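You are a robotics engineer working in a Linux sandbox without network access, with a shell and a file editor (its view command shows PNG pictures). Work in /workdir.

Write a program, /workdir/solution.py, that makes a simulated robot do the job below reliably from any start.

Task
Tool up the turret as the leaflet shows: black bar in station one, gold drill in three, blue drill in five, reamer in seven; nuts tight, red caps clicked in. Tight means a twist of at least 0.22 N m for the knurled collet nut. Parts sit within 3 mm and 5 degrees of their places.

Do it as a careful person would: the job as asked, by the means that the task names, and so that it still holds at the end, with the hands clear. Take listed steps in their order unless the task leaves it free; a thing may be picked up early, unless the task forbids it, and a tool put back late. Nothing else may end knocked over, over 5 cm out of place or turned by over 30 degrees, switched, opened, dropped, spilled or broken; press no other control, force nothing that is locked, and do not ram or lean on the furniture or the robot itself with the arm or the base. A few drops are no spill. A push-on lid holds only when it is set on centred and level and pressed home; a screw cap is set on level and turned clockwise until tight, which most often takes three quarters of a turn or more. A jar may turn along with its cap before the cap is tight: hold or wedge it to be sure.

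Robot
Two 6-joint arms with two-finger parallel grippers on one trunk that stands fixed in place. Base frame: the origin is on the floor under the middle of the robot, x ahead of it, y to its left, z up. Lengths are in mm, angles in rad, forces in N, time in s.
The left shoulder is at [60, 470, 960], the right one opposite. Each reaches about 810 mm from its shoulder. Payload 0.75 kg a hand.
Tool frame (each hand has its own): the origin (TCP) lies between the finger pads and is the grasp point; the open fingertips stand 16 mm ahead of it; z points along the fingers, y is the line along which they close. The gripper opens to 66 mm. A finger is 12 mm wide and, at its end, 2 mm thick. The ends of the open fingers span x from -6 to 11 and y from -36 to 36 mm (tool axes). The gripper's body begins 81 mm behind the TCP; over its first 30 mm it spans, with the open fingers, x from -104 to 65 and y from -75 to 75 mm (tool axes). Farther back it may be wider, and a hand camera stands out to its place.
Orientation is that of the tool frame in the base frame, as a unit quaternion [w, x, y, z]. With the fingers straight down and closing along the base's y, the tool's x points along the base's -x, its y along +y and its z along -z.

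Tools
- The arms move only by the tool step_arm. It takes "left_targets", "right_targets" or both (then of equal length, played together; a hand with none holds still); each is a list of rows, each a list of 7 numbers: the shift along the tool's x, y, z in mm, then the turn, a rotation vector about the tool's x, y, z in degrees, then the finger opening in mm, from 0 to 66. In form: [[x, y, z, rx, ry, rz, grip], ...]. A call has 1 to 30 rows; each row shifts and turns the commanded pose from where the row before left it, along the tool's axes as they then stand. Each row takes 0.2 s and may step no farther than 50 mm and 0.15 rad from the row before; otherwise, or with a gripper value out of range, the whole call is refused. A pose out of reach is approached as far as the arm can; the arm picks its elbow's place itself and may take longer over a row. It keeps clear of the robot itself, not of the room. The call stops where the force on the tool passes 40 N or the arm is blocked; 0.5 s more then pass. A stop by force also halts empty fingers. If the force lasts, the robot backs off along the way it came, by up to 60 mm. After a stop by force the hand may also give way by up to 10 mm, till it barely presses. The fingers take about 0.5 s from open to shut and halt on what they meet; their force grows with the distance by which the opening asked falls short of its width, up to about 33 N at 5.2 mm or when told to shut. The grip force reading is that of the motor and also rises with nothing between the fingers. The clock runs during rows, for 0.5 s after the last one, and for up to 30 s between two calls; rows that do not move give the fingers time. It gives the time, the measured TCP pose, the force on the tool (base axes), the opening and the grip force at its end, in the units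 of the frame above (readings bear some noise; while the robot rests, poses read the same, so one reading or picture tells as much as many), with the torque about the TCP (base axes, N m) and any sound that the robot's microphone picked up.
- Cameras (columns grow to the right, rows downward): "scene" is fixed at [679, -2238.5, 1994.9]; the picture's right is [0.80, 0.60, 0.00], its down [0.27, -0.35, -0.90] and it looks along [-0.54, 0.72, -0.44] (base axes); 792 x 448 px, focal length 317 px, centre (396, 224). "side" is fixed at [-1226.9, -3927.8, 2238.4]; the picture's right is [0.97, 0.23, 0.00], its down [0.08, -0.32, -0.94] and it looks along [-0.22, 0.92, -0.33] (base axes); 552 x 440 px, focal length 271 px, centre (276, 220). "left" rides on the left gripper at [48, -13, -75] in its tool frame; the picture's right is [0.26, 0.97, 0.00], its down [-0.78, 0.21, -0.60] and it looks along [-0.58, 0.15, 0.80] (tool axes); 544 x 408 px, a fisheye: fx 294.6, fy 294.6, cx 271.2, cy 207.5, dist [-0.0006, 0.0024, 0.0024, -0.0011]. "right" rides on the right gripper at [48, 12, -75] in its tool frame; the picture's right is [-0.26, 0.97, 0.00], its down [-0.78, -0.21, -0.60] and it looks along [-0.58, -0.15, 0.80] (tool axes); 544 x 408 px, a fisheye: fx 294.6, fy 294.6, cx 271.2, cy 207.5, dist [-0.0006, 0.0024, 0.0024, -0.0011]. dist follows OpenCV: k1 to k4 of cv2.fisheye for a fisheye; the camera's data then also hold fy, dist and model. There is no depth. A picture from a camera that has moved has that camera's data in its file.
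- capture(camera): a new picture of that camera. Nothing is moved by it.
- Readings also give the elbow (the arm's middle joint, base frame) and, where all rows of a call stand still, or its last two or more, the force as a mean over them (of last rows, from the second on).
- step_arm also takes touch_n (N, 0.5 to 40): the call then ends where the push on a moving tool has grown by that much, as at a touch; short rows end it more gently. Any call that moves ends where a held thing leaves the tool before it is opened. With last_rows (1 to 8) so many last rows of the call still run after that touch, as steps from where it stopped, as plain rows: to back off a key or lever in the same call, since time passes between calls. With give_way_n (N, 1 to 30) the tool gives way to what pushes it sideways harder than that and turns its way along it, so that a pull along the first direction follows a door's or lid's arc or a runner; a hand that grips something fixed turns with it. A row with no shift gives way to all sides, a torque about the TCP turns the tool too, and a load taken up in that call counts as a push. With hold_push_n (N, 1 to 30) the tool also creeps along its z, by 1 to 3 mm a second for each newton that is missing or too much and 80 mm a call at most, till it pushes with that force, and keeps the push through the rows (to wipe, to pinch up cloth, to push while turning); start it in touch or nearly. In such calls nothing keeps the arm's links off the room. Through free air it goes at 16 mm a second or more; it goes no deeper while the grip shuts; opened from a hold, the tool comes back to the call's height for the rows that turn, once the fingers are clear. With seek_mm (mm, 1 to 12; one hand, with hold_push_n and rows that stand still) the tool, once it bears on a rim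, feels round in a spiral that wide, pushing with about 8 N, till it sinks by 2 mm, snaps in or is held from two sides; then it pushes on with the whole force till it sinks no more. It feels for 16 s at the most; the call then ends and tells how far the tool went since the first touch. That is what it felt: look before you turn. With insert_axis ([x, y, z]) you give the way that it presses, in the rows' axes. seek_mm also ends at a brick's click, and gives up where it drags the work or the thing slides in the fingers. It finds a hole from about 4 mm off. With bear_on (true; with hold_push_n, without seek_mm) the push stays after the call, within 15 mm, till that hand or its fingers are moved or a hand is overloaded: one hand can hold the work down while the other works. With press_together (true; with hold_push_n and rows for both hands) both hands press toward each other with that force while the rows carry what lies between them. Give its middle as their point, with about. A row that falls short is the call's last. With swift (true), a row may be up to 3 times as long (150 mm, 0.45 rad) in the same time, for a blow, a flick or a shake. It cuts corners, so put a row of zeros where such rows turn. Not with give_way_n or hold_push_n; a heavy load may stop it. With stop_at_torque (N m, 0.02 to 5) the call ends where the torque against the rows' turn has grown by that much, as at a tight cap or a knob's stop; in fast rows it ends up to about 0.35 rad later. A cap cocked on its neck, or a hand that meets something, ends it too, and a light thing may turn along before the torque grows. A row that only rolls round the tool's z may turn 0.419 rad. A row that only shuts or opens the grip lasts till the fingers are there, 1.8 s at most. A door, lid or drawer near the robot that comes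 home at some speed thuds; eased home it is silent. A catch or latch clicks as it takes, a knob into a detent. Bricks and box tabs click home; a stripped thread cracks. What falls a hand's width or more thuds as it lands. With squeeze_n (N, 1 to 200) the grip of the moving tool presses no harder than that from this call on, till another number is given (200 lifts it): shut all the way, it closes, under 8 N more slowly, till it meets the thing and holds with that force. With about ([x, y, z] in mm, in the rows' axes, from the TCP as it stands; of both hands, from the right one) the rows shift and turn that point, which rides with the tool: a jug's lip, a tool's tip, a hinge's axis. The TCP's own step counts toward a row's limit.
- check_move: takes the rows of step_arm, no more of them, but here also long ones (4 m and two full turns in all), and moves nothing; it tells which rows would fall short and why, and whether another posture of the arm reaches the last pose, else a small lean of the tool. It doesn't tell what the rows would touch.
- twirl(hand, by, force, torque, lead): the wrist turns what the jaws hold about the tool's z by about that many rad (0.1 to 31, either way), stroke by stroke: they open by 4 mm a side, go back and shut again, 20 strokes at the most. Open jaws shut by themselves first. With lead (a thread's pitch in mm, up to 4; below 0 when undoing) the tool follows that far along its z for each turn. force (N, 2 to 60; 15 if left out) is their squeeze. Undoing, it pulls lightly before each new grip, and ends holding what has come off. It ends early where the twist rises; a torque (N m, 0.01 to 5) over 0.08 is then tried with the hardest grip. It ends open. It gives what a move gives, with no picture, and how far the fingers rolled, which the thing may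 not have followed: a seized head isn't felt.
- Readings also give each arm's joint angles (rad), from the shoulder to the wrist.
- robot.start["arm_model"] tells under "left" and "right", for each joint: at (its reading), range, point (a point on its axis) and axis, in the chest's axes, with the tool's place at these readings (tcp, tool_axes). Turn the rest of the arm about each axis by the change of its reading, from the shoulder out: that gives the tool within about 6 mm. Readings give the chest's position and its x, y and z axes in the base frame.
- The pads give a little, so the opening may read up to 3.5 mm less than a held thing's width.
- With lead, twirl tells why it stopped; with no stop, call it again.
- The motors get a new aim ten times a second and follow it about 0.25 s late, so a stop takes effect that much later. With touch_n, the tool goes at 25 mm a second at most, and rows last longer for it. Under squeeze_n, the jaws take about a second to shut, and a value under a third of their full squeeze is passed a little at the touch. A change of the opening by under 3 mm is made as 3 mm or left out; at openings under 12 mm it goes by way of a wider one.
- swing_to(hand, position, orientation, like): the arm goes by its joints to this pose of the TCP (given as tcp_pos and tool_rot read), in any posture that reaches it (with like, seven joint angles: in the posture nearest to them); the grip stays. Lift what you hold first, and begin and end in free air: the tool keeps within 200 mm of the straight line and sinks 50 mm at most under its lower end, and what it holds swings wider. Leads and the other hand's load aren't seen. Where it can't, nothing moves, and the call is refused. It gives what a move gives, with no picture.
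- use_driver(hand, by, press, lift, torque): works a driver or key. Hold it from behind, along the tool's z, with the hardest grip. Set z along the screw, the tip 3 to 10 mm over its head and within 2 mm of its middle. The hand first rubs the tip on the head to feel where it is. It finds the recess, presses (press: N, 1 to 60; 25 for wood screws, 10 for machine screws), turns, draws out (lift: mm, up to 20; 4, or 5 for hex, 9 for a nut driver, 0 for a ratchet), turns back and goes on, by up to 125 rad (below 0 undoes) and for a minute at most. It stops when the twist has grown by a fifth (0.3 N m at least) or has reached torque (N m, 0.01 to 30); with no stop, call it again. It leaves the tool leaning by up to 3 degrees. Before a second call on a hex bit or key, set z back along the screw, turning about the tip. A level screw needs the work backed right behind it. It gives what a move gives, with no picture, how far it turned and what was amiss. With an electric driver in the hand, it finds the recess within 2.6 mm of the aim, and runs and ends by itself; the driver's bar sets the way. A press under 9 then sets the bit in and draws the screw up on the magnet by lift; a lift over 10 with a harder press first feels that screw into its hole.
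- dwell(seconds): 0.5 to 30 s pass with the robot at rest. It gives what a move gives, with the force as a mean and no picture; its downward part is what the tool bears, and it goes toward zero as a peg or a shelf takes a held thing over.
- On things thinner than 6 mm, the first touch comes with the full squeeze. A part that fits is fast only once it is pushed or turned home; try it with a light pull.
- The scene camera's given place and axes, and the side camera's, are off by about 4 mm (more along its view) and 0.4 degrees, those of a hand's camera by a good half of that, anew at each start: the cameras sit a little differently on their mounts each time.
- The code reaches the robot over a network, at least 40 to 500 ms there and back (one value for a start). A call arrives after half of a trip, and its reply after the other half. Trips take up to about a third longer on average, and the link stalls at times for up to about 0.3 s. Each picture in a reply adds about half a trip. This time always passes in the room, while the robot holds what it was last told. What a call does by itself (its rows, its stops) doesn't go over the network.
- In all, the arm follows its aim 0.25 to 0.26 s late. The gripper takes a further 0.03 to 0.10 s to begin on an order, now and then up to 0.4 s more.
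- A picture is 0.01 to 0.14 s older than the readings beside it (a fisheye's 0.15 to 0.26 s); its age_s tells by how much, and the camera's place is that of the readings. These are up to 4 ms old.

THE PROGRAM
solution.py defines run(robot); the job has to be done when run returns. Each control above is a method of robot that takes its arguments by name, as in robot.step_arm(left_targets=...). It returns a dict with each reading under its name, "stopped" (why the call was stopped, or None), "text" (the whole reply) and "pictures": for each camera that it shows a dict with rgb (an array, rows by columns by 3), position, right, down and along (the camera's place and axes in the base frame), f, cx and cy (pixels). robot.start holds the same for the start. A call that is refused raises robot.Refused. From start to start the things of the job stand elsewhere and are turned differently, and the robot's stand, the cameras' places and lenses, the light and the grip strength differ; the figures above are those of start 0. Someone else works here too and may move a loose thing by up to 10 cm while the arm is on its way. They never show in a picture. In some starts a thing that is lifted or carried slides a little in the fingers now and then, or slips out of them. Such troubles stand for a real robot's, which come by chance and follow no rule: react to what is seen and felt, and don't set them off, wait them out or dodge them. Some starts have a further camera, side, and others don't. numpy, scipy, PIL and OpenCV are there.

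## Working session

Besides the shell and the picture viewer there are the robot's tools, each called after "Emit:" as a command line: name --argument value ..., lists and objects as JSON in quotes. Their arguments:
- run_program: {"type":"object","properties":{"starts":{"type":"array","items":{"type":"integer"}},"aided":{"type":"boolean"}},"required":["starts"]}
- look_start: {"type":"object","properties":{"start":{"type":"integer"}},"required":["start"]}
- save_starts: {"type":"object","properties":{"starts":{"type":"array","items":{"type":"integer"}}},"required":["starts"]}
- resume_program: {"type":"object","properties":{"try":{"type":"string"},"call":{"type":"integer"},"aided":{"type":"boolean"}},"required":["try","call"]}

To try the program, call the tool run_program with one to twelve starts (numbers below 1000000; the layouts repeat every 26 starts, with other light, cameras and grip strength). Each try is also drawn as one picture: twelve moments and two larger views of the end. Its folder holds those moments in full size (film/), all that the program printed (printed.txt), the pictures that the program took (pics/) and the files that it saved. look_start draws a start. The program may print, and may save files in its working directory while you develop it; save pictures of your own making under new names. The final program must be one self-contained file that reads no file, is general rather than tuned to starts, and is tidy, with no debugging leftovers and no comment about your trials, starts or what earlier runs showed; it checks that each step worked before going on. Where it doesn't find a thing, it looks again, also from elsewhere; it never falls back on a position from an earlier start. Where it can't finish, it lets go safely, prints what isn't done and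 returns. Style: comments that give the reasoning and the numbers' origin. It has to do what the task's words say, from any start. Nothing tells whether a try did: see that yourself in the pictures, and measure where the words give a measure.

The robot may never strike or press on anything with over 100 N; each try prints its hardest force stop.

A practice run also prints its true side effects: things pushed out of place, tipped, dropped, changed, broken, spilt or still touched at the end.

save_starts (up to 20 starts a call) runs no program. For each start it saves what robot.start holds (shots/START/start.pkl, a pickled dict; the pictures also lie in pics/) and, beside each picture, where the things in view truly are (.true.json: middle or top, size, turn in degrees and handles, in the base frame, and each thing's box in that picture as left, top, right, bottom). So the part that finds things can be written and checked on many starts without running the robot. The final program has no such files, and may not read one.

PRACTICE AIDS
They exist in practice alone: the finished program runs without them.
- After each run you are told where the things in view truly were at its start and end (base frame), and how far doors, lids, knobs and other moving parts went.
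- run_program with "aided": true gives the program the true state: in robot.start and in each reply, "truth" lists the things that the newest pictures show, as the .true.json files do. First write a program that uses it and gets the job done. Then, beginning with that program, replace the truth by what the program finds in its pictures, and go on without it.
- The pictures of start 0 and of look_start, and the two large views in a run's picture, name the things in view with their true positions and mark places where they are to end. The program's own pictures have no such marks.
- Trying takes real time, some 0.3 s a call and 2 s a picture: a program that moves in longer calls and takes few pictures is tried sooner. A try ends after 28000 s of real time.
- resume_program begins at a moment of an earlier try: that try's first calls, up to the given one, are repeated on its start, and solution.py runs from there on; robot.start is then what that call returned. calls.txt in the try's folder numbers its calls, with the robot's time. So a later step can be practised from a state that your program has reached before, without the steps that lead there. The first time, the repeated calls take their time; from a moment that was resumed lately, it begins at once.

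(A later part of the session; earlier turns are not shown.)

```bash
cd /workdir && cat src/e_room.py src/f_rig.py
```

```text
# ------------------------------------------------------------------------------ keeping clear
def balls_along(a, b, first, last):
    """Overlapping balls (x, y, z, radius) from a to b."""
    a, b = np.r_[a, first], np.r_[b, last]
    return np.linspace(a, b, max(2, math.ceil(norm(b[:3] - a[:3]) / (0.9 * max(first, last))) + 1))


# The hand, as one hand's camera shows the other: fingers, rail, camera, bracket and wrist. The
# balls behind the fingers are 4 mm too large, as the arm's place is less sure than the tool's.
FINGER_BALLS = np.vstack(
    [balls_along((tip, 1.3, 14.6), (pad, 4.5, 0), 1.8, 3.8) for tip, pad in ((0.6, -3.5), (3.8, 2.5), (7.1, 8.5))]
    + [balls_along((pad, 6.3, -6), (root, 16, -50), 5.3, 11) for pad, root in ((-4.5, -17), (2, 0), (8, 18))]
    + [balls_along((-14, 18, -68), (14, 18, -68), 13, 13)])
PALM_BALLS = np.vstack(
    [balls_along((x, -66, -86), (x, 66, -86), 14, 14) for x in (-10, 10)]
    + [balls_along((30, 11, -85), (51, 13, -82), 12, 14), balls_along((-28, 0, -94), (-28, 0, -120), 16, 20)]
    + [balls_along((-60, y, -122), (-92, y, -112), 18, 19) for y in (-12, 12)]
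    + [balls_along((0, 0, -118), (0, 0, -200), 25, 36)]) + [0, 0, 0, 4]
LINK_RADIUS = 42.0


@lru_cache(maxsize=64)
def hand_balls(hand, opening):
    fingers = [(FINGER_BALLS + [0, opening / 2, 0, 0]) * [1, side, 1, 1] for side in (-1, 1)]
    return np.vstack(fingers + [PALM_BALLS * [1, MIRROR[hand], 1, 1]])


def link_balls(places):
    share = np.linspace(0, 1, 7)[:, None]
    points = np.vstack([places[0] + share * (places[1] - places[0]), places[1] + share * (places[2] - places[1])])
    return np.c_[points[4:], np.full(len(points) - 4, LINK_RADIUS)]


def placed(balls, pose):
    return np.c_[pose(balls[:, :3]), balls[:, 3]]


class Balls:
    """A solid made of balls."""

    def __init__(self, name, balls):
        self.name, self.points, self.radii = name, balls[:, :3], balls[:, 3]
        self.centre = self.points.mean(0)
        self.reach = float((np.linalg.norm(self.points - self.centre, axis=1) + self.radii).max())

    def distance(self, points):
        return (np.linalg.norm(points[..., None, :] - self.points, axis=-1) - self.radii).min(-1)

    def hides(self, eye, points, grow=0.0):
        rays, centres = (points - eye).reshape(-1, 3), self.points - eye
        length = np.linalg.norm(rays, axis=1)[:, None] + 1e-9

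        def meets(some, middles, radii):
            along = rays[some] @ middles.T / length[some]
            nearest = np.clip(along, 0, length[some])
            return ((middles ** 2).sum(1) - 2 * along * nearest + nearest ** 2 < (radii + grow) ** 2).any(1)

        out = meets(slice(None), (self.centre - eye)[None], self.reach)
        close = np.flatnonzero(out)
        for some in np.array_split(close, len(close) // 1000 + 1):  # in pieces, to save memory
            out[some] = meets(some, centres, self.radii)
        return out.reshape(points.shape[:-1])


def clearance(balls, solids, enough=40.0):
    """The least gap between the balls and the solids, where that is less than enough."""
    points, radii = balls[:, :3], balls[:, 3]
    low, high = (points - radii[:, None]).min(0), (points + radii[:, None]).max(0)
    least = enough
    for solid in solids:
        if norm(solid.centre - np.clip(solid.centre, low, high)) - solid.reach < least:
            near = ((points - solid.centre) ** 2).sum(1) < (solid.reach + radii + max(least, 0)) ** 2
            if near.any():
                least = min(least, float((solid.distance(points[near]) - radii[near]).min()))
    return least


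# The robot stops short of its own trunk, a plate with a pedestal under each shoulder. These
# bounds are those at which check_move begins to say so.
TRUNK = [Prism("trunk", Pose(np.zeros(3)), rectangle(-250, 180, -590, 590), 700, 840)] + [
    Rod("pedestal", shoulder - 120 * UP, UP, 170, 100) for shoulder in SHOULDER.values()]


def trunk_gap(hand, q):
    """How far the arm is from the trunk by its readings, which are what the robot goes by."""
    tool, places, _ = links(hand, q)
    if min(tool.p[0], places[2, 0]) > 310:
        return math.inf
    return clearance(np.vstack([placed(hand_balls(hand, 50), tool), link_balls(places)]), TRUNK)


def usable(hand, q):
    return joint_room(q) > 0 and trunk_gap(hand, q) > 0


def raised(hand, q, height):
    """The posture that much higher: straight up, or where that would stretch the arm, about the shoulder."""
    tool = forward(hand, q)
    swing = height / max(norm((tool.p - SHOULDER[hand])[:2]), 200)
    straight_up = inverse(hand, tool.shifted(UP * height))
    if joint_room(straight_up) > 0 and straight_up[2] > 0.8 and np.abs(straight_up - q).max() < 1.2:
        return straight_up
    return np.clip(q + swing * np.array([0, -1, 0, 0, math.cos(q[3]), 0]), JOINT_LOW, JOINT_HIGH)


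def between(path, step=0.06):
    """The path with postures put in so that no joint moves more than a step."""
    return [a + (b - a) * share for a, b in zip(path, path[1:])
            for share in np.linspace(0, 1, math.ceil(np.abs(b - a).max() / step) + 1)[1:]]


# ----------------------------------------------------------------------------- driving the arms
class Trouble(Exception):
    """A step did not come out as it should."""


OPEN = 66.0
STRETCHED = 1.0  # under this elbow angle, the joints' friction alone can read as 40 N on the tool


def slack(q):
    """How far each joint's command has to be ahead of it before friction lets it go.

    Read off the joints' lag in either direction and taken a quarter low, since too much would
    make the arm overshoot. The shoulder's grows with its load, that is with the wrist's reach.
    """
    reach = (about_y(q[1]) @ UPPER_ARM)[0] + FOREARM * math.sin(q[1] + q[2])
    return np.array([2.6, 0.022 * reach, 3.0, 0.5, 1.0, 2.5]) * 1e-3


def pace(q):
    """The longest row, in mm. A stretched arm goes slowly, since its drag would stop the move."""
    return float(np.clip(45 * (q[2] - 0.45), 10, 40))


def frame(position, axes):
    return Pose(position, Rotation.from_matrix(np.array(axes, float).T).as_matrix())


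def picture_pose(picture):
    return frame(picture["position"], [picture[name] for name in ("right", "down", "along")])


def refined(hand, q, pose):
    """Joint readings, sharpened by a reading of the tool's pose; both are rounded."""
    J = jacobian(hand, q) / spread(0.2, 0.06)[:, None]
    miss = forward(hand, q).step_to(pose) / spread(0.2, 0.06)
    return q + np.linalg.solve(J.T @ J + np.eye(6) / (0.15 * DEG) ** 2, J.T @ miss)


class Arm:
    def __init__(self, hand):
        self.hand = hand
        self.way = np.zeros(6)  # the direction in which each joint last went
        self.grip = OPEN
        self.load = None
        self.aim = None  # while it feels its way or presses: the posture that its command stands for
        self.q = self.opening = self.force = self.moment = None
        self.resting = True
        self.stops = 0  # those that have been put down to friction since the arm was last drawn in

    @property
    def origin(self):
        """The posture that the next move is reckoned from."""
        return self.q if self.aim is None else self.aim

    @property
    def lead(self):
        """How far the command has gone on without the tool."""
        return forward(self.hand, self.origin).p - forward(self.hand, self.q).p

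    def read(self, reply):
        w, *xyz = reply[f"{self.hand}_tool_rot"]
        pose = Pose(reply[f"{self.hand}_tcp_pos"], Rotation.from_quat([*xyz, w]).as_matrix())
        self.q = refined(self.hand, np.array(reply[f"{self.hand}_joint angles"])[REAL_JOINTS], pose)
        self.opening = reply[f"{self.hand}_gripper_width"]
        self.force, self.moment = (np.array(reply[f"{self.hand}_{name}"]) for name in ("contact_force", "moment"))

    def row(self, shift=(0, 0, 0), rotation=(0, 0, 0)):
        return [float(v) for v in (*shift, *np.degrees(rotation), self.grip)]

    def rows(self, path):
        """The rows that lead the joints from where they are along the path.

        Each joint's command leads by its slack, so that it sets off at once when it turns back.
        """
        rows, q = [], self.origin
        command = forward(self.hand, q + self.way * slack(q))
        for goal in path:
            self.way = np.where(np.abs(goal - q) > 0.6e-3, np.sign(goal - q), self.way)
            speeds = [jacobian(self.hand, posture) @ (goal - q) for posture in np.linspace(q, goal, 3)]
            count = max(math.ceil(max(norm(v[:3]) / min(pace(q), pace(goal)), norm(v[3:]) / 0.12, 1)) for v in speeds)
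            for posture in np.linspace(q, goal, count + 1)[1:]:
                step = command.step_to(forward(self.hand, posture + self.way * slack(posture)))
                # With the change of lead added, a step may pass the 50 mm and 0.15 rad that a row can take.
                parts = math.ceil(max(norm(step[:3]) / 49, norm(step[3:]) / 0.147, 1))
                for _ in range(parts):
                    rows.append(self.row(step[:3] @ command.R / parts, step[3:] @ command.R / parts))
                    command = command.nudged(step / parts)
            q = goal
        return rows


class Rig:
    """The robot's controls, in true poses."""

    def __init__(self, robot):
        self.robot = robot
        self.arms = {hand: Arm(hand) for hand in HANDS}
        self.reply = None
        self.clicks = 0
        self.read(robot.start)
        self.calibration = Calibration()

    def read(self, reply):
        self.reply = reply
        self.clicks += any(sound in str(reply.get("heard")) for sound in ("snap", "click"))
        for arm in self.arms.values():
            arm.read(reply)
        return reply

    def tool(self, hand):
        return self.calibration.tool(hand, self.arms[hand].q)

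    def send(self, hand, rows):
        """Plays the rows; returns False if a stretched arm's own friction may have stopped them."""
        arm = self.arms[hand]
        for first in range(0, len(rows), 30):
            try:
                stopped = self.read(self.robot.step_arm(**{f"{hand}_targets": rows[first:first + 30]}))["stopped"]
            except self.robot.Refused as refusal:
                raise Trouble(f"a move of the {hand} arm was refused: {refusal}") from refusal
            arm.stops = arm.stops + bool(stopped) if arm.q[2] < STRETCHED else 0
            if stopped:
                # A stop puts the command on the tool's measured pose.
                arm.aim, arm.way, arm.resting = None, np.zeros(6), True
                if "force" in stopped and 0 < arm.stops <= 8:
                    return False
                arm.stops = 0
                raise Trouble(f"the {hand} arm was {stopped}")
        arm.resting = not any(rows[-1][:6])
        return True

    def follow(self, hand, path, rest=0, pressing=False):
        """Leads the arm along a path of postures.

        In free air the next move starts from where this one truly ends, which makes up for sag
        and friction. Against a thing that would pile up the push, so there it starts from the aim.
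        """
        arm = self.arms[hand]
        while not self.send(hand, arm.rows(path) + [arm.row()] * rest):
            nearest = min(range(len(path)), key=lambda k: norm(path[k] - arm.q))
            path = path[nearest:]
        arm.aim = path[-1] if pressing else None

    def line(self, hand, start, end, spacing=12.0):
        """The postures along a straight move of the tool, without the first."""
        step = start.step_to(end)
        count = math.ceil(max(norm(step[:3]) / spacing, norm(step[3:]) / 0.1, 1e-6))
        path = [self.calibration.joints(hand, start.nudged(step * k / count)) for k in range(1, count + 1)]
        if any(map(beyond_reserve, path)):
            raise Trouble(f"the {hand} arm cannot follow a straight line there")
        return path

    def glide(self, hand, goal, spacing=12.0, rest=0, pressing=False):
        start = self.calibration.tool(hand, self.arms[hand].origin)
        self.follow(hand, self.line(hand, start, goal, spacing), rest=rest, pressing=pressing)

    def shift(self, hand, move):
        """Shifts the command without turning it: any turn jogs the wrist by some 4 mrad."""
        arm = self.arms[hand]
        start = forward(hand, arm.origin)
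        goal = inverse(hand, start.shifted(move))
        if beyond_reserve(goal):
            raise Trouble(f"the {hand} arm is at the end of its reach")
        count = max(1, math.ceil(norm(move) / 5))
        if self.send(hand, [arm.row(start.R.T @ move / count)] * count + [arm.row()]):
            arm.way = np.where(np.abs(goal - arm.origin) > 1.5e-3, np.sign(goal - arm.origin), arm.way)
            arm.aim = goal

    def settle(self, hand, goal, point, within=(0.8, 1.5), tries=6):
        """Brings a point of the tool to its place in the goal pose, within so much (level, in height).

        The joints stick and slip, so each try ends a little differently; returns the last miss.
        """
        for attempt in range(tries + 1):
            before = self.tool(hand)(point)
            miss = before - goal(point)
            if attempt == tries or (norm(miss[:2]) < within[0] + 0.1 * attempt and abs(miss[2]) < within[1] + 0.2 * attempt):
                return miss
            self.glide(hand, goal, rest=1, pressing=True)
            if attempt and norm(miss) > 4 and norm(self.tool(hand)(point) - before) < 0.15 * norm(miss):
                raise Trouble(f"something is in the way of the {hand} hand")
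            self.arms[hand].aim = None

    def relax(self, hand):
        """Takes back what the command presses with, so that the hand stays put when it opens."""
        arm = self.arms[hand]
        if norm(arm.lead) > 2:
            way = arm.way
            self.shift(hand, -arm.lead)
            arm.way = way
        arm.aim = None

    def set_grip(self, hand, opening):
        arm = self.arms[hand]
        arm.grip = float(np.clip(opening, 0, OPEN))
        while not self.send(hand, [arm.row()]):
            pass

    def picture(self, hand):
        arm = self.arms[hand]
        if not arm.resting:
            # A picture is a quarter of a second older than the readings that go with it.
            self.send(hand, [arm.row()])
        picture = self.robot.capture(camera=hand)["pictures"][hand]
        # The picture's own pose is the finest reading of the arm that there is.
        arm.q = refined(hand, arm.q, picture_pose(picture) @ MOUNTS[hand].inv())
        return View(hand, picture, arm.q, arm.opening)

    def balls(self, hand, q=None, opening=None):
        """The arm with its hand and load, as balls in the base frame."""
        arm = self.arms[hand]
        q = arm.q if q is None else q
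        tool, places, _ = links(hand, q + self.calibration.arm(hand)[:6])
        own = hand_balls(hand, arm.opening if opening is None else opening)
        if arm.load:
            own = np.vstack([own, placed(arm.load.kind.balls, arm.load.grasp)])
        return placed(np.vstack([placed(own, tool), link_balls(places)]), self.calibration.trunks[hand])

    def other_arm(self, hand):
        balls = self.balls(OTHER[hand])
        # The robot keeps a wide berth of its own from the other arm, and stops short within it.
        return Balls("other arm", balls[balls[:, 3] > 8] + [0, 0, 0, 15])

    def route(self, hand, goal, solids):
        """A path of postures to the goal that keeps clear: the straight one, else over the top."""
        start = self.arms[hand].q
        solids = solids + [self.other_arm(hand)]
        ends = [clearance(self.balls(hand, q), solids) for q in (start, goal)]
        best = None
        for first, last in ((0, 0), (40, 40), (90, 90), (0, 90), (90, 0), (150, 150), (230, 230), (310, 310)):
            path = [start] + [raised(hand, q, up) for q, up in ((start, first), (goal, last)) if up] + [goal]
            postures = between(path)
            spare = math.inf
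            for q in postures:
                # On the move the arm trails and cuts corners by up to 20 mm; near the ends, where
                # it is slow, it has only to keep the gap that it has there.
                gone = [norm(forward(hand, q).p - forward(hand, end).p) for end in (start, goal)]
                needed = min(22.0, *(gap - 1.5 + 0.15 * way for gap, way in zip(ends, gone)))
                spare = min(spare, clearance(self.balls(hand, q), solids) - needed, trunk_gap(hand, q) + 5)
                if best and spare < best[0]:
                    break
            if spare >= 0:
                return path[1:]
            if best is None or spare > best[0]:
                best = spare, path[1:]
        if best[0] < -8:
            raise Trouble(f"the {hand} arm has no clear way")
        return best[1]

    def travel(self, hand, goal, solids, rest=0):
        if beyond_reserve(goal):
            raise Trouble(f"the {hand} arm does not reach there")
        path = [self.arms[hand].q] + self.route(hand, goal, solids)
        # The last twentieth goes in a row of its own, so that the arm does not swing past.
        self.follow(hand, between(path[:-1] + [goal + 0.05 * (path[-2] - goal), goal], 0.5), rest=rest)
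        if norm(forward(hand, self.arms[hand].q).p - forward(hand, goal).p) > 45:
            raise Trouble(f"the {hand} arm has not arrived")
```

```bash
cd /workdir && cat src/g_find.py src/h_eyes.py
```

```text
# ------------------------------------------------------------------------------ finding things
def colour_ratios(view, pixels):
    """At these pixels the logarithms of red over green, of green over blue, and of green."""
    red, green, blue = np.moveaxis(np.log(np.float32(sample(view.blurred, pixels)) + 6), -1, 0)
    return np.stack([red - green, green - blue, green], -1)


def has_colour(colour, ratios):
    """Sorts colour ratios, taken against those of the bench's wood, by the parts' materials."""
    redder, yellower, lighter = np.moveaxis(ratios, -1, 0)
    grey = (redder < -0.06) & (yellower < -0.1) & (yellower > -0.55)
    return {"red": redder > 0.45, "brass": (redder < 0.45) & (yellower > 0.22), "blue": yellower < -0.55,
            "black": grey & (lighter < -0.6),
            # Steel also mirrors the wood, so only about half of it looks grey.
            "steel": grey & (lighter > -0.85)}[colour]


class Backdrop:
    """What a view should show if the bench were bare, and where it shows something else."""

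    def __init__(self, view, bench, solids, wood=None):
        pixels = np.stack(np.meshgrid(np.arange(0.0, view.lens.width, 2), np.arange(0.0, view.lens.height, 2)), -1)
        ratios, free = colour_ratios(view, pixels), view.free[::2, ::2] > 0
        self.evidence = np.zeros(free.shape, np.float32)  # 1: something else, -1: bare, 0: cannot tell
        self.wood = wood  # the table's colour; the one handed in is for views that show too little of it
        stations = [station(n)[:2] for n in range(1, 9)]
        tops = [(TABLE, 0.0, [], 0), (OCTAGON, TURRET_TOP, stations, STATION_RADIUS)] + list(RACKS.values())
        for corners, top, holes, radius in tops:
            points = view.on_level(pixels, bench.p[2] + top)
            on = free & (Prism("top", bench, corners, -99, 99).distance(points) < -3)
            local = bench.inv()(points[on])[:, :2]
            plain = ~hidden(solids + view.blockers, view.camera.p, points[on] + 3 * UP, 2.0)
            for hole in holes:
                plain &= np.linalg.norm(local - hole, axis=1) > radius + 3
            if corners is OCTAGON:
                plain &= np.linalg.norm(local, axis=1) > HUB_RADIUS + 4
            on[on] = plain
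            if on.sum() < 300:
                continue
            usual = np.median(ratios[on], 0)
            off = ratios[on] - usual
            # Shadows keep the colour to within 0.05 and darken by 0.6 at most.
            self.evidence[on] = np.where((np.hypot(off[:, 0], off[:, 1]) > 0.12) | (off[:, 2] < -0.75), 1, -1)
            if corners is TABLE and (wood is None or (on.sum() > 1500 and norm((usual - wood)[:2]) < 0.1)):
                self.wood = usual


@lru_cache(maxsize=8)
def edge_field(view):
    """Each pixel's edge strength (0 to 1) and direction, as a vector of twice its angle."""
    dx, dy = (cv2.Sobel(view.image, cv2.CV_32F, *order, scale=1 / 8) for order in ((1, 0), (0, 1)))
    xx, yy, xy = (dx * dx).mean(2), (dy * dy).mean(2), (dx * dy).mean(2)
    weight = np.clip((np.sqrt(xx + yy) - 2) / 5, 0, 1) / (xx + yy + 1e-6) * view.free
    return cv2.GaussianBlur(np.dstack([(xx - yy) * weight, 2 * xy * weight]), (0, 0), 1.3)


def ground_grid(xs, ys):
    return np.stack([*np.meshgrid(xs, ys, indexing="ij"), np.zeros((len(xs), len(ys)))], -1)


def leaflet_place(views, bench):
    """The leaflet's place on the bench: the rectangle of its size where no view shows wood."""
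    size = 2.0
    xs, ys = np.arange(90, 480, size), np.arange(-460, 460, size)
    grid = bench(ground_grid(xs, ys))
    wood = np.zeros(grid.shape[:2], np.float32)
    for view in views:
        wood += (sample(view.backdrop.evidence, view.project(grid) / 2, cv2.INTER_NEAREST) < 0) & ~hidden(
            fixture_solids(bench), view.camera.p, grid + UP)
    wood = np.minimum(wood, 1)
    rim = outline(rectangle(0, LEAFLET_DEPTH, -LEAFLET_WIDTH / 2, LEAFLET_WIDTH / 2), 0, 1)
    rim = rim[rim.points[:, 0] < 0.6 * LEAFLET_DEPTH]
    places = ground_grid(np.arange(130, 300, 3.0), np.arange(-180, 180, 5.0)).reshape(-1, 3)
    best = None
    for angle in np.arange(-21, 22, 1.5) * DEG:
        turned = rim.moved(Pose(np.zeros(3), about_z(angle)))
        merit = 0
        for step in (-9, -3, 3, 9):
            cells = ((places[:, None] + turned.points + step * turned.side)[..., :2] - [xs[0], ys[0]]) / size
            merit = merit + np.sign(step) * sample(wood, cells[..., ::-1]).mean(1)
        if best is None or merit.max() > best[0]:
            best = merit.max(), Pose(places[merit.argmax()], about_z(angle))
    return best[1]


def level_under(points, bench):
    """The height over the table of the fixture, if any, that lies under each point."""
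    level = np.zeros(points.shape[:-1])
    for solid in fixture_solids(bench):
        if isinstance(solid, Prism):
            over = solid.distance(points * [1, 1, 0] + UP * (bench.p[2] + 1)) < 0
            level[over] = np.maximum(level[over], solid.high)
    return level


class Clutter:
    """Cells over the bench, rated by how well the views agree that something stands there."""

    def __init__(self, views, bench, solids):
        size = 4.0
        grid = bench(ground_grid(np.arange(-210, 400, size), np.arange(-590, 590, size)))
        grid[..., 2] += level_under(grid, bench)
        self.cells = grid + UP * np.array([5.0, 18.0, 34.0, 60.0])[:, None, None, None]
        total, count = np.zeros((2,) + self.cells.shape[:-1], np.float32)
        for view in views:
            evidence = sample(view.backdrop.evidence, view.project(self.cells) / 2, cv2.INTER_NEAREST)
            told = evidence != 0
            evidence[told] *= ~hidden(solids, view.camera.p, self.cells[told])
            total += evidence
            count += np.abs(evidence)
        self.merit = np.array([cv2.GaussianBlur(layer, (0, 0), 5 / size) for layer in np.maximum(total / (count + 1), 0)])

    def strike_off(self, solids):
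        for solid in solids:
            self.merit[solid.distance(self.cells) < 14] = 0

    def spots(self, most):
        """The best places, one by one."""
        for _ in range(most):
            if self.merit.max() < 0.1:
                return
            spot = self.cells[np.unravel_index(self.merit.argmax(), self.merit.shape)]
            self.merit[:, np.linalg.norm((self.cells[0] - spot)[..., :2], axis=-1) < 24] = 0
            yield spot


def views_of(point, views, solids, most=5):
    """The views that show the point and its surroundings best."""
    cloud = point + 20 * np.array([(0, 0, 0), (1, 0, 0), (-1, 0, 0), (0, 1, 0), (0, -1, 0), (0, 0, 1)])
    rated = []
    for view in views:
        share = (view.shows(cloud) & ~hidden(solids + view.blockers, view.camera.p, cloud + 3 * UP)).mean()
        if share > 0.4:
            rated.append((share ** 2 / norm(point - view.camera.p), view))
    return [view for _, view in sorted(rated, key=lambda pair: -pair[0])[:most]]


def part_edges(kind, pose, view, solids, spacing):
    edges = kind.edges(pose, view.camera.p, spacing)
    edges = edges[view.shows(edges.points)]
    return edges[~hidden(solids + view.blockers, view.camera.p, edges.points + 0.7 * UP, -0.3)]


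class Fit:
    """A part's pose as fitted to the edges in some views, and how well it suits them."""

    def __init__(self, kind, pose, doubt, views, solids, reaches=(5, 3, 2), start=None):
        """pose and doubt are what is known beforehand: the spread of the middle's place and of the turn."""
        self.kind, self.views = kind, views
        middle = Pose(UP * kind.length / 2)
        expected, fitted, prior = pose @ middle, (start or pose) @ middle, np.linalg.inv(doubt)
        for reach in reaches:
            found, rows = [], []
            for view in views:
                edges = part_edges(kind, fitted @ middle.inv(), view, solids, 2.0)
                offset, weight, gain, seen = find_edges(view, view.camera, edges, reach)
                found.append((offset, weight, seen))
                rows.append(np.hstack([gain, cross(edges.points - fitted.p, gain)]))
            (offset, weight, seen), rows = (np.concatenate(column) for column in zip(*found)), np.vstack(rows)
            step, self.information, _ = robust_step(rows, offset, weight, 0.4 * reach, prior, fitted.step_to(expected))
            fitted = fitted.nudged(step)
        self.pose, self.middle = fitted @ middle.inv(), fitted.p
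        self.count = int(seen.sum())
        # A few points in view agree with anything, so they count as so many misses more.
        self.agrees = agreement(offset - rows @ step, weight, seen) * self.count / (self.count + 12)
        self.solids = solids

    @cached_property
    def coloured(self):
        """From 0 to 1: whether the part's place has the part's colour."""
        core, found = self.pose(self.kind.core), []
        for view in self.views:
            shown = core[view.shows(core) & ~hidden(self.solids + view.blockers, view.camera.p, core, -0.5)]
            found.append(has_colour(self.kind.colour, colour_ratios(view, view.project(shown)) - view.backdrop.wood))
        found = np.concatenate(found)
        return min(1.0, found.sum() / (len(found) + 2) / (0.45 if self.kind.colour == "steel" else 0.75))

    @property
    def merit(self):
        return self.agrees * self.coloured


@lru_cache(maxsize=None)
def all_directions(count=130):
    """Directions spread evenly over the sphere, some 18 degrees apart."""
    z = np.linspace(-1, 1, count)
    return [math.sqrt(1 - h * h) * flat(2.39996 * k) + h * UP for k, h in enumerate(z)]


def search_part(kind, spot, directions, views, solids, bench, tries):
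    """Tries the part near the spot with its axis in these directions; returns the best fits."""
    steps = np.arange(-21, 22, 3.0)
    support = float(level_under(spot[None], bench)[0])
    rated = []
    for axis in directions:
        # Upright it may stand in a hole; otherwise it rests on the table or on a fixture.
        levels = np.arange(support, -2, -3.5) if axis[2] == 1 else sorted({0.0, support})
        shifts = (ground_grid(steps, steps).reshape(-1, 1, 3) + np.outer(levels, UP)).reshape(-1, 3)
        pose = kind.resting(axis, np.r_[spot[:2], bench.p[2]])
        middle, merit, count = pose(UP * kind.length / 2), 0, 12
        for view in views:
            edges = kind.edges(pose, view.camera.p, 5.0)
            edges = edges[~hidden(solids, view.camera.p, edges.points + UP * (support + 1))]
            pixels, normal, _ = edge_frames(view, view.camera, edges)
            # Over so small a range the whole outline just slides across the picture.
            slide = view.project(middle + shifts) - view.project(middle)
            field = sample(edge_field(view), pixels + slide[:, None], cv2.INTER_NEAREST)
            merit = merit + field[..., 0] @ (normal[:, 0] ** 2 - normal[:, 1] ** 2) + field[..., 1] @ (2 * normal.prod(1))
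            count += len(edges)
        rated.append((merit.max() / count, pose.shifted(shifts[merit.argmax()])))
    doubt = np.diag(spread(4, 10) ** 2)
    return [Fit(kind, pose, doubt, views, solids, (4, 3, 2, 2)) for _, pose in sorted(rated, key=lambda pair: -pair[0])[:tries]]


def overlaps(kind, pose, solids):
    """Whether the part would run through another one."""
    return clearance(placed(kind.balls, pose), [solid for solid in solids if isinstance(solid, Rod)], 0.0) < -4


SURE = 0.53  # the merit of a part in its true pose is 0.6 to 0.85; that of anything else stays under 0.45


def find_parts(wanted, views, bench, solids):
    """Finds as many of the wanted kinds as it can, where no solid is as yet; returns their fits.

    Most parts stand upright, which is quick to try. What is left over is then tried in any pose.
    """
    wanted, solids, found, doubtful = list(wanted), list(solids), [], []
    clutter = Clutter(views, bench, solids)
    clutter.strike_off(solid for solid in solids if isinstance(solid, Rod))

    def take_best(spot, directions, tries):
        near = views_of(spot, views, solids, 5 if tries == 1 else 4)
        fits = [fit for kind in dict.fromkeys(wanted) if near
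                for fit in search_part(kind, spot, directions, near, solids, bench, tries)
                if fit.merit > SURE and not overlaps(kind, fit.pose, solids)]
        if fits:
            best = max(fits, key=lambda fit: fit.merit)
            found.append(best)
            wanted.remove(best.kind)
            solids.extend(best.kind.rods(best.pose))
            clutter.strike_off(best.kind.rods(best.pose))
        return bool(fits)

    for spot in clutter.spots(50):
        if wanted and not take_best(spot, [UP], 1):
            doubtful.append(spot)
    for spot in doubtful[:12]:
        if wanted and all(rod.distance(spot) > 10 for rod in solids if isinstance(rod, Rod)):
            take_best(spot, all_directions(), 6)
    return found


def find_tools(wanted, slots, views, solids):
    """The fits of those tools that stand in one of the slots."""
    doubt, fits, found = np.diag(spread([1, 1, 0.5], 2) ** 2), [], []
    for pose in slots:
        near = views_of(pose(60 * UP), views, solids)
        fits += [Fit(kind, pose, doubt, near, solids, (3, 2)) for kind in wanted if near]
    for fit in sorted(fits, key=lambda fit: -fit.merit):
        if fit.merit > 0.35 and all(fit.kind is not other.kind and norm(fit.pose.p - other.pose.p) > 20 for other in found):
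            found.append(fit)
    return found


# ------------------------------------------------------------------------------------ looking
TABLE_HEIGHT = 740.0  # only to begin the search with; the pictures then give the true one
STANDING = np.diag(spread([2.5, 2.5, 0.3], 0.1) ** 2)
SEATED = np.diag(spread([0.8, 0.8, 0.4], 1.0) ** 2)
PRESENT = 0.33  # the least merit of a part that is looked for in one place only
PARKED = np.array([0.0, -0.55, 2.0, 0.0, 1.6, 0.0])


class Scout:
    """Takes pictures, and keeps the calibration and the list of parts up to date."""

    def __init__(self, rig):
        self.rig, self.calibration = rig, rig.calibration
        self.parts = []
        self.leaflet = Pose([190.0, 0, 0])  # until it is found: the hands keep high till then
        self.wood = {hand: None for hand in HANDS}
        self.calibrated = False
        self.looked_into = []  # the places from which a part has seemed to be gone

    @property
    def bench(self):
        return self.calibration.bench

    def solids(self, without=()):
        if not self.calibration.sightings:
            return []
        return room_solids(self.bench, self.leaflet) + [
            rod for part in self.parts if part.pose and part not in without for rod in part.solids()]

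    def travel(self, hand, goal, rest=0, without=()):
        self.rig.travel(hand, goal, self.solids(without), rest)

    def park(self, hand):
        if np.abs(self.rig.arms[hand].q - PARKED).max() > 0.1:
            self.travel(hand, PARKED)

    def fit_mount(self, view):
        """Finds from the fingers how the camera sits on the hand."""
        mount, edges = MOUNTS[view.hand], finger_edges(view.opening)
        view.mask_fingers(mount)
        doubt = np.diag(spread([2, 2, 3], 0.25) ** 2)
        fits = [fit_camera(view, mount, doubt, edges, (10, 6, 3, 2), mount.shifted(shift), masked=False)
                for shift in (np.zeros(3), *(2.5 * np.eye(3)), *(-2.5 * np.eye(3)))]
        mount, (information, _), agrees, _ = max(fits, key=lambda fit: fit[2])
        if agrees > 0.6:
            self.calibration.add_mount(view.hand, mount, information)

    def camera_from_turret(self, view):
        """A first pose for a camera that may be some degrees off, from the ring of stations."""
        calibration = self.calibration
        known = bool(calibration.sightings)
        found = find_turret(view, TURRET_TOP + (self.bench.p[2] if known else TABLE_HEIGHT))
        if found is None:
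            return None
        pixels, numbers, middle = found
        if not known:
            calibration.put_bench(middle - UP * TURRET_TOP)
        expected, doubt = calibration.predict(view.hand, view.q)
        points, prior, camera = self.bench(np.array([station(n) for n in numbers])), np.linalg.inv(doubt), expected
        for _ in range(8):
            seen = view.project(points, camera)
            J = np.stack([(view.project(points, camera.nudged(1e-4 * e)) - seen).ravel() / 1e-4 for e in np.eye(6)], 1)
            pull = J.T @ (pixels - seen).ravel() + prior @ camera.step_to(expected)
            camera = camera.nudged(np.linalg.solve(J.T @ J + prior, pull))
        return camera

    def look(self, hand):
        """Takes a picture and works out where the camera truly was."""
        calibration, view = self.calibration, self.rig.picture(hand)
        count = sum(sighting[0] == hand for sighting in calibration.sightings)
        if count < 3:
            self.fit_mount(view)
        mount = calibration.mounts[hand]
        view.mask_fingers(mount)
        view.place(calibration.predict(hand, view.q)[0], mount)
        start = self.camera_from_turret(view) if count < 3 else view.camera
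        if start is None:
            return view
        view.place(start, mount)
        expected, doubt = calibration.predict(hand, view.q)
        load = self.rig.arms[hand].load
        held = load.solids(view.tool @ load.grasp) if load else []
        view.blockers = [Balls("other arm", self.rig.balls(OTHER[hand]))]
        parts = [rod for part in self.parts if part.pose for rod in part.solids()]
        edges = visible_fixture_edges(view, self.bench, parts + held + view.blockers)
        if len(edges) >= 40:
            camera, evidence, agrees, _ = fit_camera(view, expected, doubt, edges,
                                                     (8, 6, 4, 3, 2) if count < 6 else (5, 3, 2), start)
            if agrees > 0.45:
                calibration.add(hand, view.q, camera, *evidence)
                view.place(camera, mount)
                view.anchored = True
        view.backdrop = Backdrop(view, self.bench, room_solids(self.bench, self.leaflet) + held, self.wood[hand])
        self.wood[hand] = view.backdrop.wood
        return view

    def for_arm(self, view, pose):
        """A pose seen in a view, as the arm's readings would have it: what they are still off by drops out."""
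        return self.calibration.tool(view.hand, view.q) @ view.tool.inv() @ pose

    def viewpoint(self, hand, target, distance, towards, lean):
        """The posture from which the target is seen clear of the fingers, if the arm has one."""
        mount, R = self.calibration.mounts[hand], aimed(towards, lean)
        sight = R @ mount.R @ unit([0.0, -0.27, 1.0])  # above the fingertips in the picture
        q = self.calibration.joints(hand, Pose(target - distance * sight - R @ mount.p, R))
        return q if usable(hand, q) else None

    def look_at(self, hand, target, distance, swing=0.0, leans=range(8, 70, 8)):
        """A picture of the target with the first of the leans that the arm can manage; None if there is none."""
        towards, solids = heading(target - SHOULDER[hand]) + MIRROR[hand] * swing, self.solids()
        for lean in leans:
            q = self.viewpoint(hand, target, distance, towards, lean * DEG)
            if q is not None and strain(q) < 3 and clearance(self.rig.balls(hand, q), solids) > 25:
                self.travel(hand, q, rest=1)
                return self.look(hand)
        return None

    def find_bench(self):
        """Looks for the turret from high up, then calibrates each arm on it from all round."""
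        for hand in HANDS:
            self.park(hand)
        for hand in HANDS:
            for x, y in ((480, 0), (480, -200), (400, 150), (620, -100)):
                guess = self.bench.p if self.calibration.sightings else np.array([x, MIRROR[hand] * y, TABLE_HEIGHT])
                view = self.look_at(hand, guess + UP * TURRET_TOP, 370, y / 1000, (12, 20, 28, 36))
                if view and view.anchored:
                    break
            else:
                raise Trouble("the turret was not found")
            for distance, swing, lean in ((330, -45, 15), (310, 40, 15), (300, 0, 45), (280, -70, 10), (280, 20, 0)):
                for share in (1.0, 0.5):
                    if self.look_at(hand, self.bench(UP * TURRET_TOP), distance, share * swing * DEG, range(lean, 50, 8)):
                        break
            self.park(hand)
        self.calibrated = True

    def survey(self, distance, swing):
        """Pictures of the whole table top, each place in three or more."""
        views = []
        for hand in HANDS:
            self.park(OTHER[hand])
            for row, y in enumerate((460, 280, 100)):
                for x in (-130, 30, 190)[::(-1) ** row]:
                    target = self.bench([x, -MIRROR[hand] * y, 0])
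                    views.append(self.look_at(hand, target, distance, swing))
        return [view for view in views if view]

    def round_turret(self):
        """Pictures of the turret from all the sides that the arms can see it from."""
        views = []
        for hand in HANDS:
            self.park(OTHER[hand])
            for swing in (-0.7, 0.0, 0.7):
                views.append(self.look_at(hand, self.bench(UP * 110), 290, swing, (40, 32, 24, 48, 16)))
        return [view for view in views if view]

    def find_leaflet(self, views):
        for view in views:
            view.backdrop = Backdrop(view, self.bench, fixture_solids(self.bench), self.wood[view.hand])
        self.leaflet = leaflet_place(views, self.bench)

    def find_loose(self, views, slots):
        """Finds the parts that are missing from the list; slots are the poses that tools may stand in."""
        for view in views:
            view.backdrop = Backdrop(view, self.bench, self.solids(), self.wood[view.hand])
        self.enter(find_tools([kind for kind in self.missing() if kind in TOOLS], slots, views, self.solids()))
        self.enter(find_parts(self.missing(), views, self.bench, self.solids()))

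    def missing(self):
        kinds = list(KIT)
        for part in self.parts:
            kinds.remove(part.kind)
        return kinds

    def enter(self, fits):
        for fit in fits:
            self.parts.append(Part(fit.kind, self.at_rest(fit).pose))

    def at_rest(self, fit):
        """A part that seems to stand upright on a level surface does so exactly: fits it once more."""
        level = self.bench.p[2] + float(level_under(fit.pose.p[None], self.bench)[0])
        if angle_between(fit.pose.R[:, 2], UP) > 7 * DEG or abs(fit.pose.p[2] - level) > 2.5:
            return fit
        return Fit(fit.kind, Pose([*fit.middle[:2], level]), STANDING, fit.views, fit.solids, (3, 2))

    def refit(self, part, views, doubt):
        """Fits a part where it is believed to be."""
        return Fit(part.kind, part.pose, doubt, views, self.solids([part]), (7, 4, 3, 2))

    def confirm(self, part, views):
        """Makes sure that a loose part is where it was, and sharpens its pose."""
        stands = angle_between(part.pose.R[:, 2], UP) < 0.5 * DEG
        fit = self.refit(part, views, STANDING if stands else np.diag(spread([2, 2, 1], 3) ** 2))
        if fit.merit < PRESENT:
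            raise Trouble(f"the {part.kind.name} is not where it was")
        part.pose = fit.pose

    def check_unmoved(self, view):
        """Someone else may have moved a part: where it stood, the view then shows the bare bench."""
        for part in self.parts:
            if part.step or not part.pose or any(norm(part.middle - spot) < 10 for spot in self.looked_into):
                continue
            core = part.pose(part.kind.core)
            bare = sample(view.backdrop.evidence, view.project(core) / 2, cv2.INTER_NEAREST) < 0
            if bare.mean() > 0.7 and (bare & ~hidden(self.solids([part]), view.camera.p, core)).mean() > 0.7:
                # Steel on a steel rack looks bare too, but there its colour is still right.
                fit = self.refit(part, [view], STANDING)
                if fit.agrees < PRESENT and fit.coloured < 0.3:
                    self.looked_into.append(part.middle)
                    raise Trouble(f"a {part.kind.name} has been moved")
```

```bash
cd /workdir && cat src/i_plan.py
```

```text
# ---------------------------------------------------------------------------- choosing a grasp
BACK_OFF = 42.0  # from this far back along the fingers the hand has the part in view and is clear
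LEG_COST = 7.0  # what setting a part down on the way and taking it anew counts against a plan


class Hold:
    """A way to hold a part: the hand, its lean against the part's axis and the height gripped.

    pad is the point of the tool that is put on the axis, 6 mm short of the fingertips as a rule.
    """

    def __init__(self, hand, lean, height, depth=10.0):
        self.hand, self.lean, self.height, self.pad = hand, lean, height, np.array([3.5, 0.0, depth])
        self.key = (hand, round(lean, 3), round(height, 1), round(depth, 1))

    @staticmethod
    def of(hand, grasp):
        """The hold that a part has with this pose in the tool."""
        axis = grasp.R[:, 2]
        height = (np.array([3.5, 0.0, 10.0]) - grasp.p) @ axis
        hold = Hold(hand, math.atan2(-axis[0], -axis[2]), height)
        hold.pad = grasp(UP * height)
        return hold

    def suits(self, kind):
        """Whether the pads lie on the part, and the rest of the hand is clear of it."""
        origin = Pose(np.zeros(3))
        # Beyond the part's end, only pads that point down its side get hold of it.
        if self.height > kind.length - 1.5 and abs(self.lean) > (55 if self.height > kind.length else 95) * DEG:
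            return False
        own = placed(hand_balls(self.hand, grip_width(kind, self.height) + 2), self.tool(origin, 0.0))
        return clearance(own, kind.rods(origin)) > -1.5

    def tool(self, pose, spin):
        """The tool's pose on a part, coming at it from the side that spin gives."""
        R = aimed(spin, self.lean)
        return pose @ Pose(UP * self.height - R @ self.pad, R)


class Mouth:
    """A narrow place on a part's way down: where its foot is then, and the part, if any, that forms it."""

    def __init__(self, point, part=None, guides=True):
        self.point, self.part = point, part
        self.guides = guides  # whether it leads the part on to its seat


def lift_to_clear(kind, pose, solids):
    """How far the part has to go up to be well clear of all round it; the arm sags by up to 10 mm."""
    balls = placed(kind.balls, pose)
    return 12.0 + next((up for up in range(10, 130, 5) if clearance(balls + [0, 0, up, 0], solids, 9.0) >= 9.0), 130)


class Site:
    """A place where a part rests or is to rest, and the mouth, if any, that it has to pass to get there."""

    def __init__(self, kind, pose, solids, mouth=None):
        # A turned part looks the same from all sides. With its x axis in the upright plane, the
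        # spins 0 and pi are those at which the fingers close level.
        axis = pose.R[:, 2]
        self.pose = Pose(pose.p, about_z(heading(axis)) @ about_y(angle_between(UP, axis)))
        self.kind, self.solids, self.mouth = kind, solids, mouth
        self.options = {}

    @cached_property
    def lift(self):
        return lift_to_clear(self.kind, self.pose, self.solids)

    def shun(self, hold):
        """Rules out a hold that has not worked here, and those much like it."""
        for _, other in holds_of(self.kind):
            if other.hand == hold.hand and other.height == hold.height and abs(other.lean - hold.lean) < 15 * DEG:
                self.options[other.key] = None

    def nearby(self, reach):
        return [solid for solid in self.solids if norm(solid.centre - self.pose.p) < solid.reach + reach]


def backed_off(tool, distance=BACK_OFF):
    return tool.shifted(-distance * tool.R[:, 2])


def grip_width(kind, height):
    """The widest that the part is under pads at that height."""
    return 2 * max(kind.radius_at(z) for z in np.clip(height + np.array([-3, 0, 3]), 0, kind.length))


def jaw_rooms(kind, height):
    """Openings for coming at a part: with 8 mm to spare on each side, or less where it is crowded."""
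    return [min(OPEN, grip_width(kind, height) + spare) for spare in (16, 8, 5)]


def strain(q):
    """What speaks against a posture: a straight elbow or wrist, and joints near their ends."""
    return (max(0.0, 0.9 - q[2]) * 8 + max(0.0, 0.75 - q[2]) * 22 + max(0.0, 0.6 - q[4]) * 10 + 0.8 * abs(q[3])
            + max(0.0, 0.25 - joint_room(q)) * 10)


class Approach:
    """How a hand comes at a site: from which side, and with the jaws how far open."""

    def __init__(self, cost, spin, opening):
        self.cost, self.spin, self.opening = cost, spin, opening


def postures_for(rig, hand, poses):
    """The postures for poses that follow each other, or None if the arm cannot take them all."""
    postures = []
    for pose in poses:
        q = rig.calibration.joints(hand, pose)
        if not usable(hand, q) or (postures and np.abs(q - postures[0]).max() > 0.9):
            return None
        postures.append(q)
    return postures


def best_approach(rig, hold, site):
    """The best way to come at a site with this hold, or None."""
    if hold.key in site.options:
        return site.options[hold.key]
    hand, reachable = hold.hand, []
    outward = unit(site.pose.p - SHOULDER[hand])
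    for spin in np.arange(0, 360, 10) * DEG:
        tool = hold.tool(site.pose, spin)
        if tool.R[2, 2] > 0.05 or abs(tool.R[2, 1]) > 0.55 or tool.R[:, 2] @ outward < -0.55:
            continue
        poses = [tool, tool.shifted(UP * site.lift), backed_off(tool)]
        postures = postures_for(rig, hand, poses)
        if postures:
            reachable.append((max(strain(q) for q in postures) + 4 * abs(tool.R[2, 1]), spin, poses, postures))
    best, solids = None, site.nearby(330)
    for effort, spin, (tool, lifted, back), postures in sorted(reachable, key=lambda option: option[0]):
        for rank, opening in enumerate(jaw_rooms(site.kind, hold.height)):
            cost, own = effort + 4 * rank, hand_balls(hand, opening)
            if (best and cost >= best.cost) or clearance(placed(own, tool), solids, 1.0) < 0.5:
                continue
            # The fingertips end just over what the part stands on; the room to the sides is what counts.
            swept = [tool.shifted(6 * UP), backed_off(tool, BACK_OFF / 2), back, tool.shifted(UP * site.lift / 2), lifted]
            arm = link_balls(links(hand, postures[0])[1])
            gap = clearance(np.vstack([placed(own, pose) for pose in swept] + [arm]), solids, 7.0)
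            cost += 2.5 * (7.0 - gap)
            if gap > 1.0 and (best is None or cost < best.cost):
                best = Approach(cost, spin, opening)
    site.options[hold.key] = best
    return best


class Leg:
    """One carry: a hold that suits both the site it starts from and the one it ends at."""

    def __init__(self, cost, hold, source, target, taking):
        self.cost, self.hold, self.source, self.target, self.taking = cost, hold, source, target, taking


@lru_cache(maxsize=None)
def holds_of(kind):
    """All holds with what speaks against each, best first.

    At a lean of about 30 degrees the camera sees both the part's foot and the hole under it. The
    grip by the very tips is for thin things that lie flat.
    """
    holds = [(abs(lean - 30) * 3 * DEG + 4 * (lean < 10) + 2 * rank + 5 * (depth > 10), Hold(hand, lean * DEG, height, depth))
             for lean in range(-150, 151, 10) for rank, height in enumerate(kind.grips) for hand in HANDS
             for depth in ((10.0, 13.2) if kind in TOOLS and not rank else (10.0,))]
    return sorted((pair for pair in holds if pair[1].suits(kind)), key=lambda pair: pair[0])


def best_leg(rig, source, target, limit=math.inf):
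    """The best single carry between two sites that costs less than the limit, or None."""
    best = None
    for cost, hold in holds_of(source.kind):
        if cost >= limit:
            break
        # The site that has been asked about more often has the answer at hand.
        first, second = sorted((source, target), key=lambda site: -len(site.options))
        one = best_approach(rig, hold, first)
        two = one and cost + one.cost < limit and best_approach(rig, hold, second)
        if two and cost + one.cost + two.cost < limit:
            limit = cost + one.cost + two.cost
            best = Leg(limit, hold, source, target, source.options[hold.key])
    return best


def free_places(bench, solids, room, lying):
    """Level places with that much room round them, well apart, those nearest to both arms first."""
    points = bench(ground_grid(np.arange(-180, 200, 10.0), np.arange(-540, 541, 10.0))).reshape(-1, 3)
    level = level_under(points, bench)
    points[:, 2] += level
    ring = np.array([flat(a) for a in np.arange(8) * math.pi / 4])
    good = (level_under(points[:, None] + 24 * ring, bench) == level[:, None]).all(1) & (level < (1 if lying else 50))
    for _, _, holes, radius in RACKS.values():
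        for hole in holes:
            good &= np.linalg.norm((points - bench([*hole, 0]))[:, :2], axis=1) > radius + 22
    for solid in solids:
        for height in (12.0, 45.0):
            under = isinstance(solid, Prism) and solid.name in ("table", *RACKS)
            good &= (solid.distance(points + UP * height) > room) | (under and solid.high <= level)
    points, places = points[good], []
    while len(points):
        farthest = np.max([np.linalg.norm(points - shoulder, axis=1) for shoulder in SHOULDER.values()], 0)
        places.append(points[farthest.argmin()])
        points = points[np.linalg.norm(points - places[-1], axis=1) > 75]
    return places


def standing_rests(kind, bench, solids, slots):
    """Sites where the part can be stood on the way; a tool needs one of the slots (mouth and depth) for that."""
    if kind in TOOLS:
        sites = [Site(kind, Pose(mouth.point - UP * depth), solids, mouth) for mouth, depth in slots]
        return [site for site in sites if clearance(np.array([[*(site.mouth.point + 12 * UP), 1]]), solids) > 1]
    return [Site(kind, Pose(place), solids) for place in free_places(bench, solids, kind.radius + 20, False)[:10]]


def lying_rests(kind, bench, solids):
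    return [Site(kind, kind.resting(kind.lying_axis(a * DEG), place), solids)
            for place in free_places(bench, solids, kind.length / 2 + 22, True)[:9] for a in range(0, 360, 30)]


def taking_cost(rig, site):
    """What speaks against the best way to take a part from the site."""
    least = math.inf
    for cost, hold in holds_of(site.kind):
        approach = cost < least and best_approach(rig, hold, site)
        least = min(least, cost + approach.cost) if approach else least
    return least


def first_leg(rig, source, target, slots, limit=math.inf):
    """The cost of the best way from source to target, and its first carry; or None.

    Where no one hold suits both sites, the part is set down on the way: upright to change hands,
    lying to be turned round or over.
    """
    kind, bench = source.kind, rig.calibration.bench
    leg = best_leg(rig, source, target, limit)
    best = leg and (leg.cost, leg)

    def bound():
        return best[0] if best else limit

    if bound() < LEG_COST + 2 or taking_cost(rig, source) > bound():
        return best
    standing = standing_rests(kind, bench, source.solids, slots)
    onward = {site: best_leg(rig, site, target, bound() - LEG_COST) for site in standing}
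    for site in standing:
        leg = onward[site] and best_leg(rig, source, site, bound() - LEG_COST - onward[site].cost)
        if leg:
            best = leg.cost + LEG_COST + onward[site].cost, leg
    if bound() < 25 or angle_between(source.pose.R[:, 2], UP) < 30 * DEG:
        return best
    standing = sorted((site for site in standing if onward[site]), key=lambda site: onward[site].cost)[:3]
    for site in lying_rests(kind, bench, source.solids):
        leg = best_leg(rig, source, site, bound() - LEG_COST - 2)
        for end, rest in [(target, 0.0)] + [(via, LEG_COST + onward[via].cost) for via in standing] if leg else []:
            second = best_leg(rig, site, end, bound() - LEG_COST - leg.cost - rest)
            if second:
                best = leg.cost + LEG_COST + second.cost + rest, leg
    return best
```

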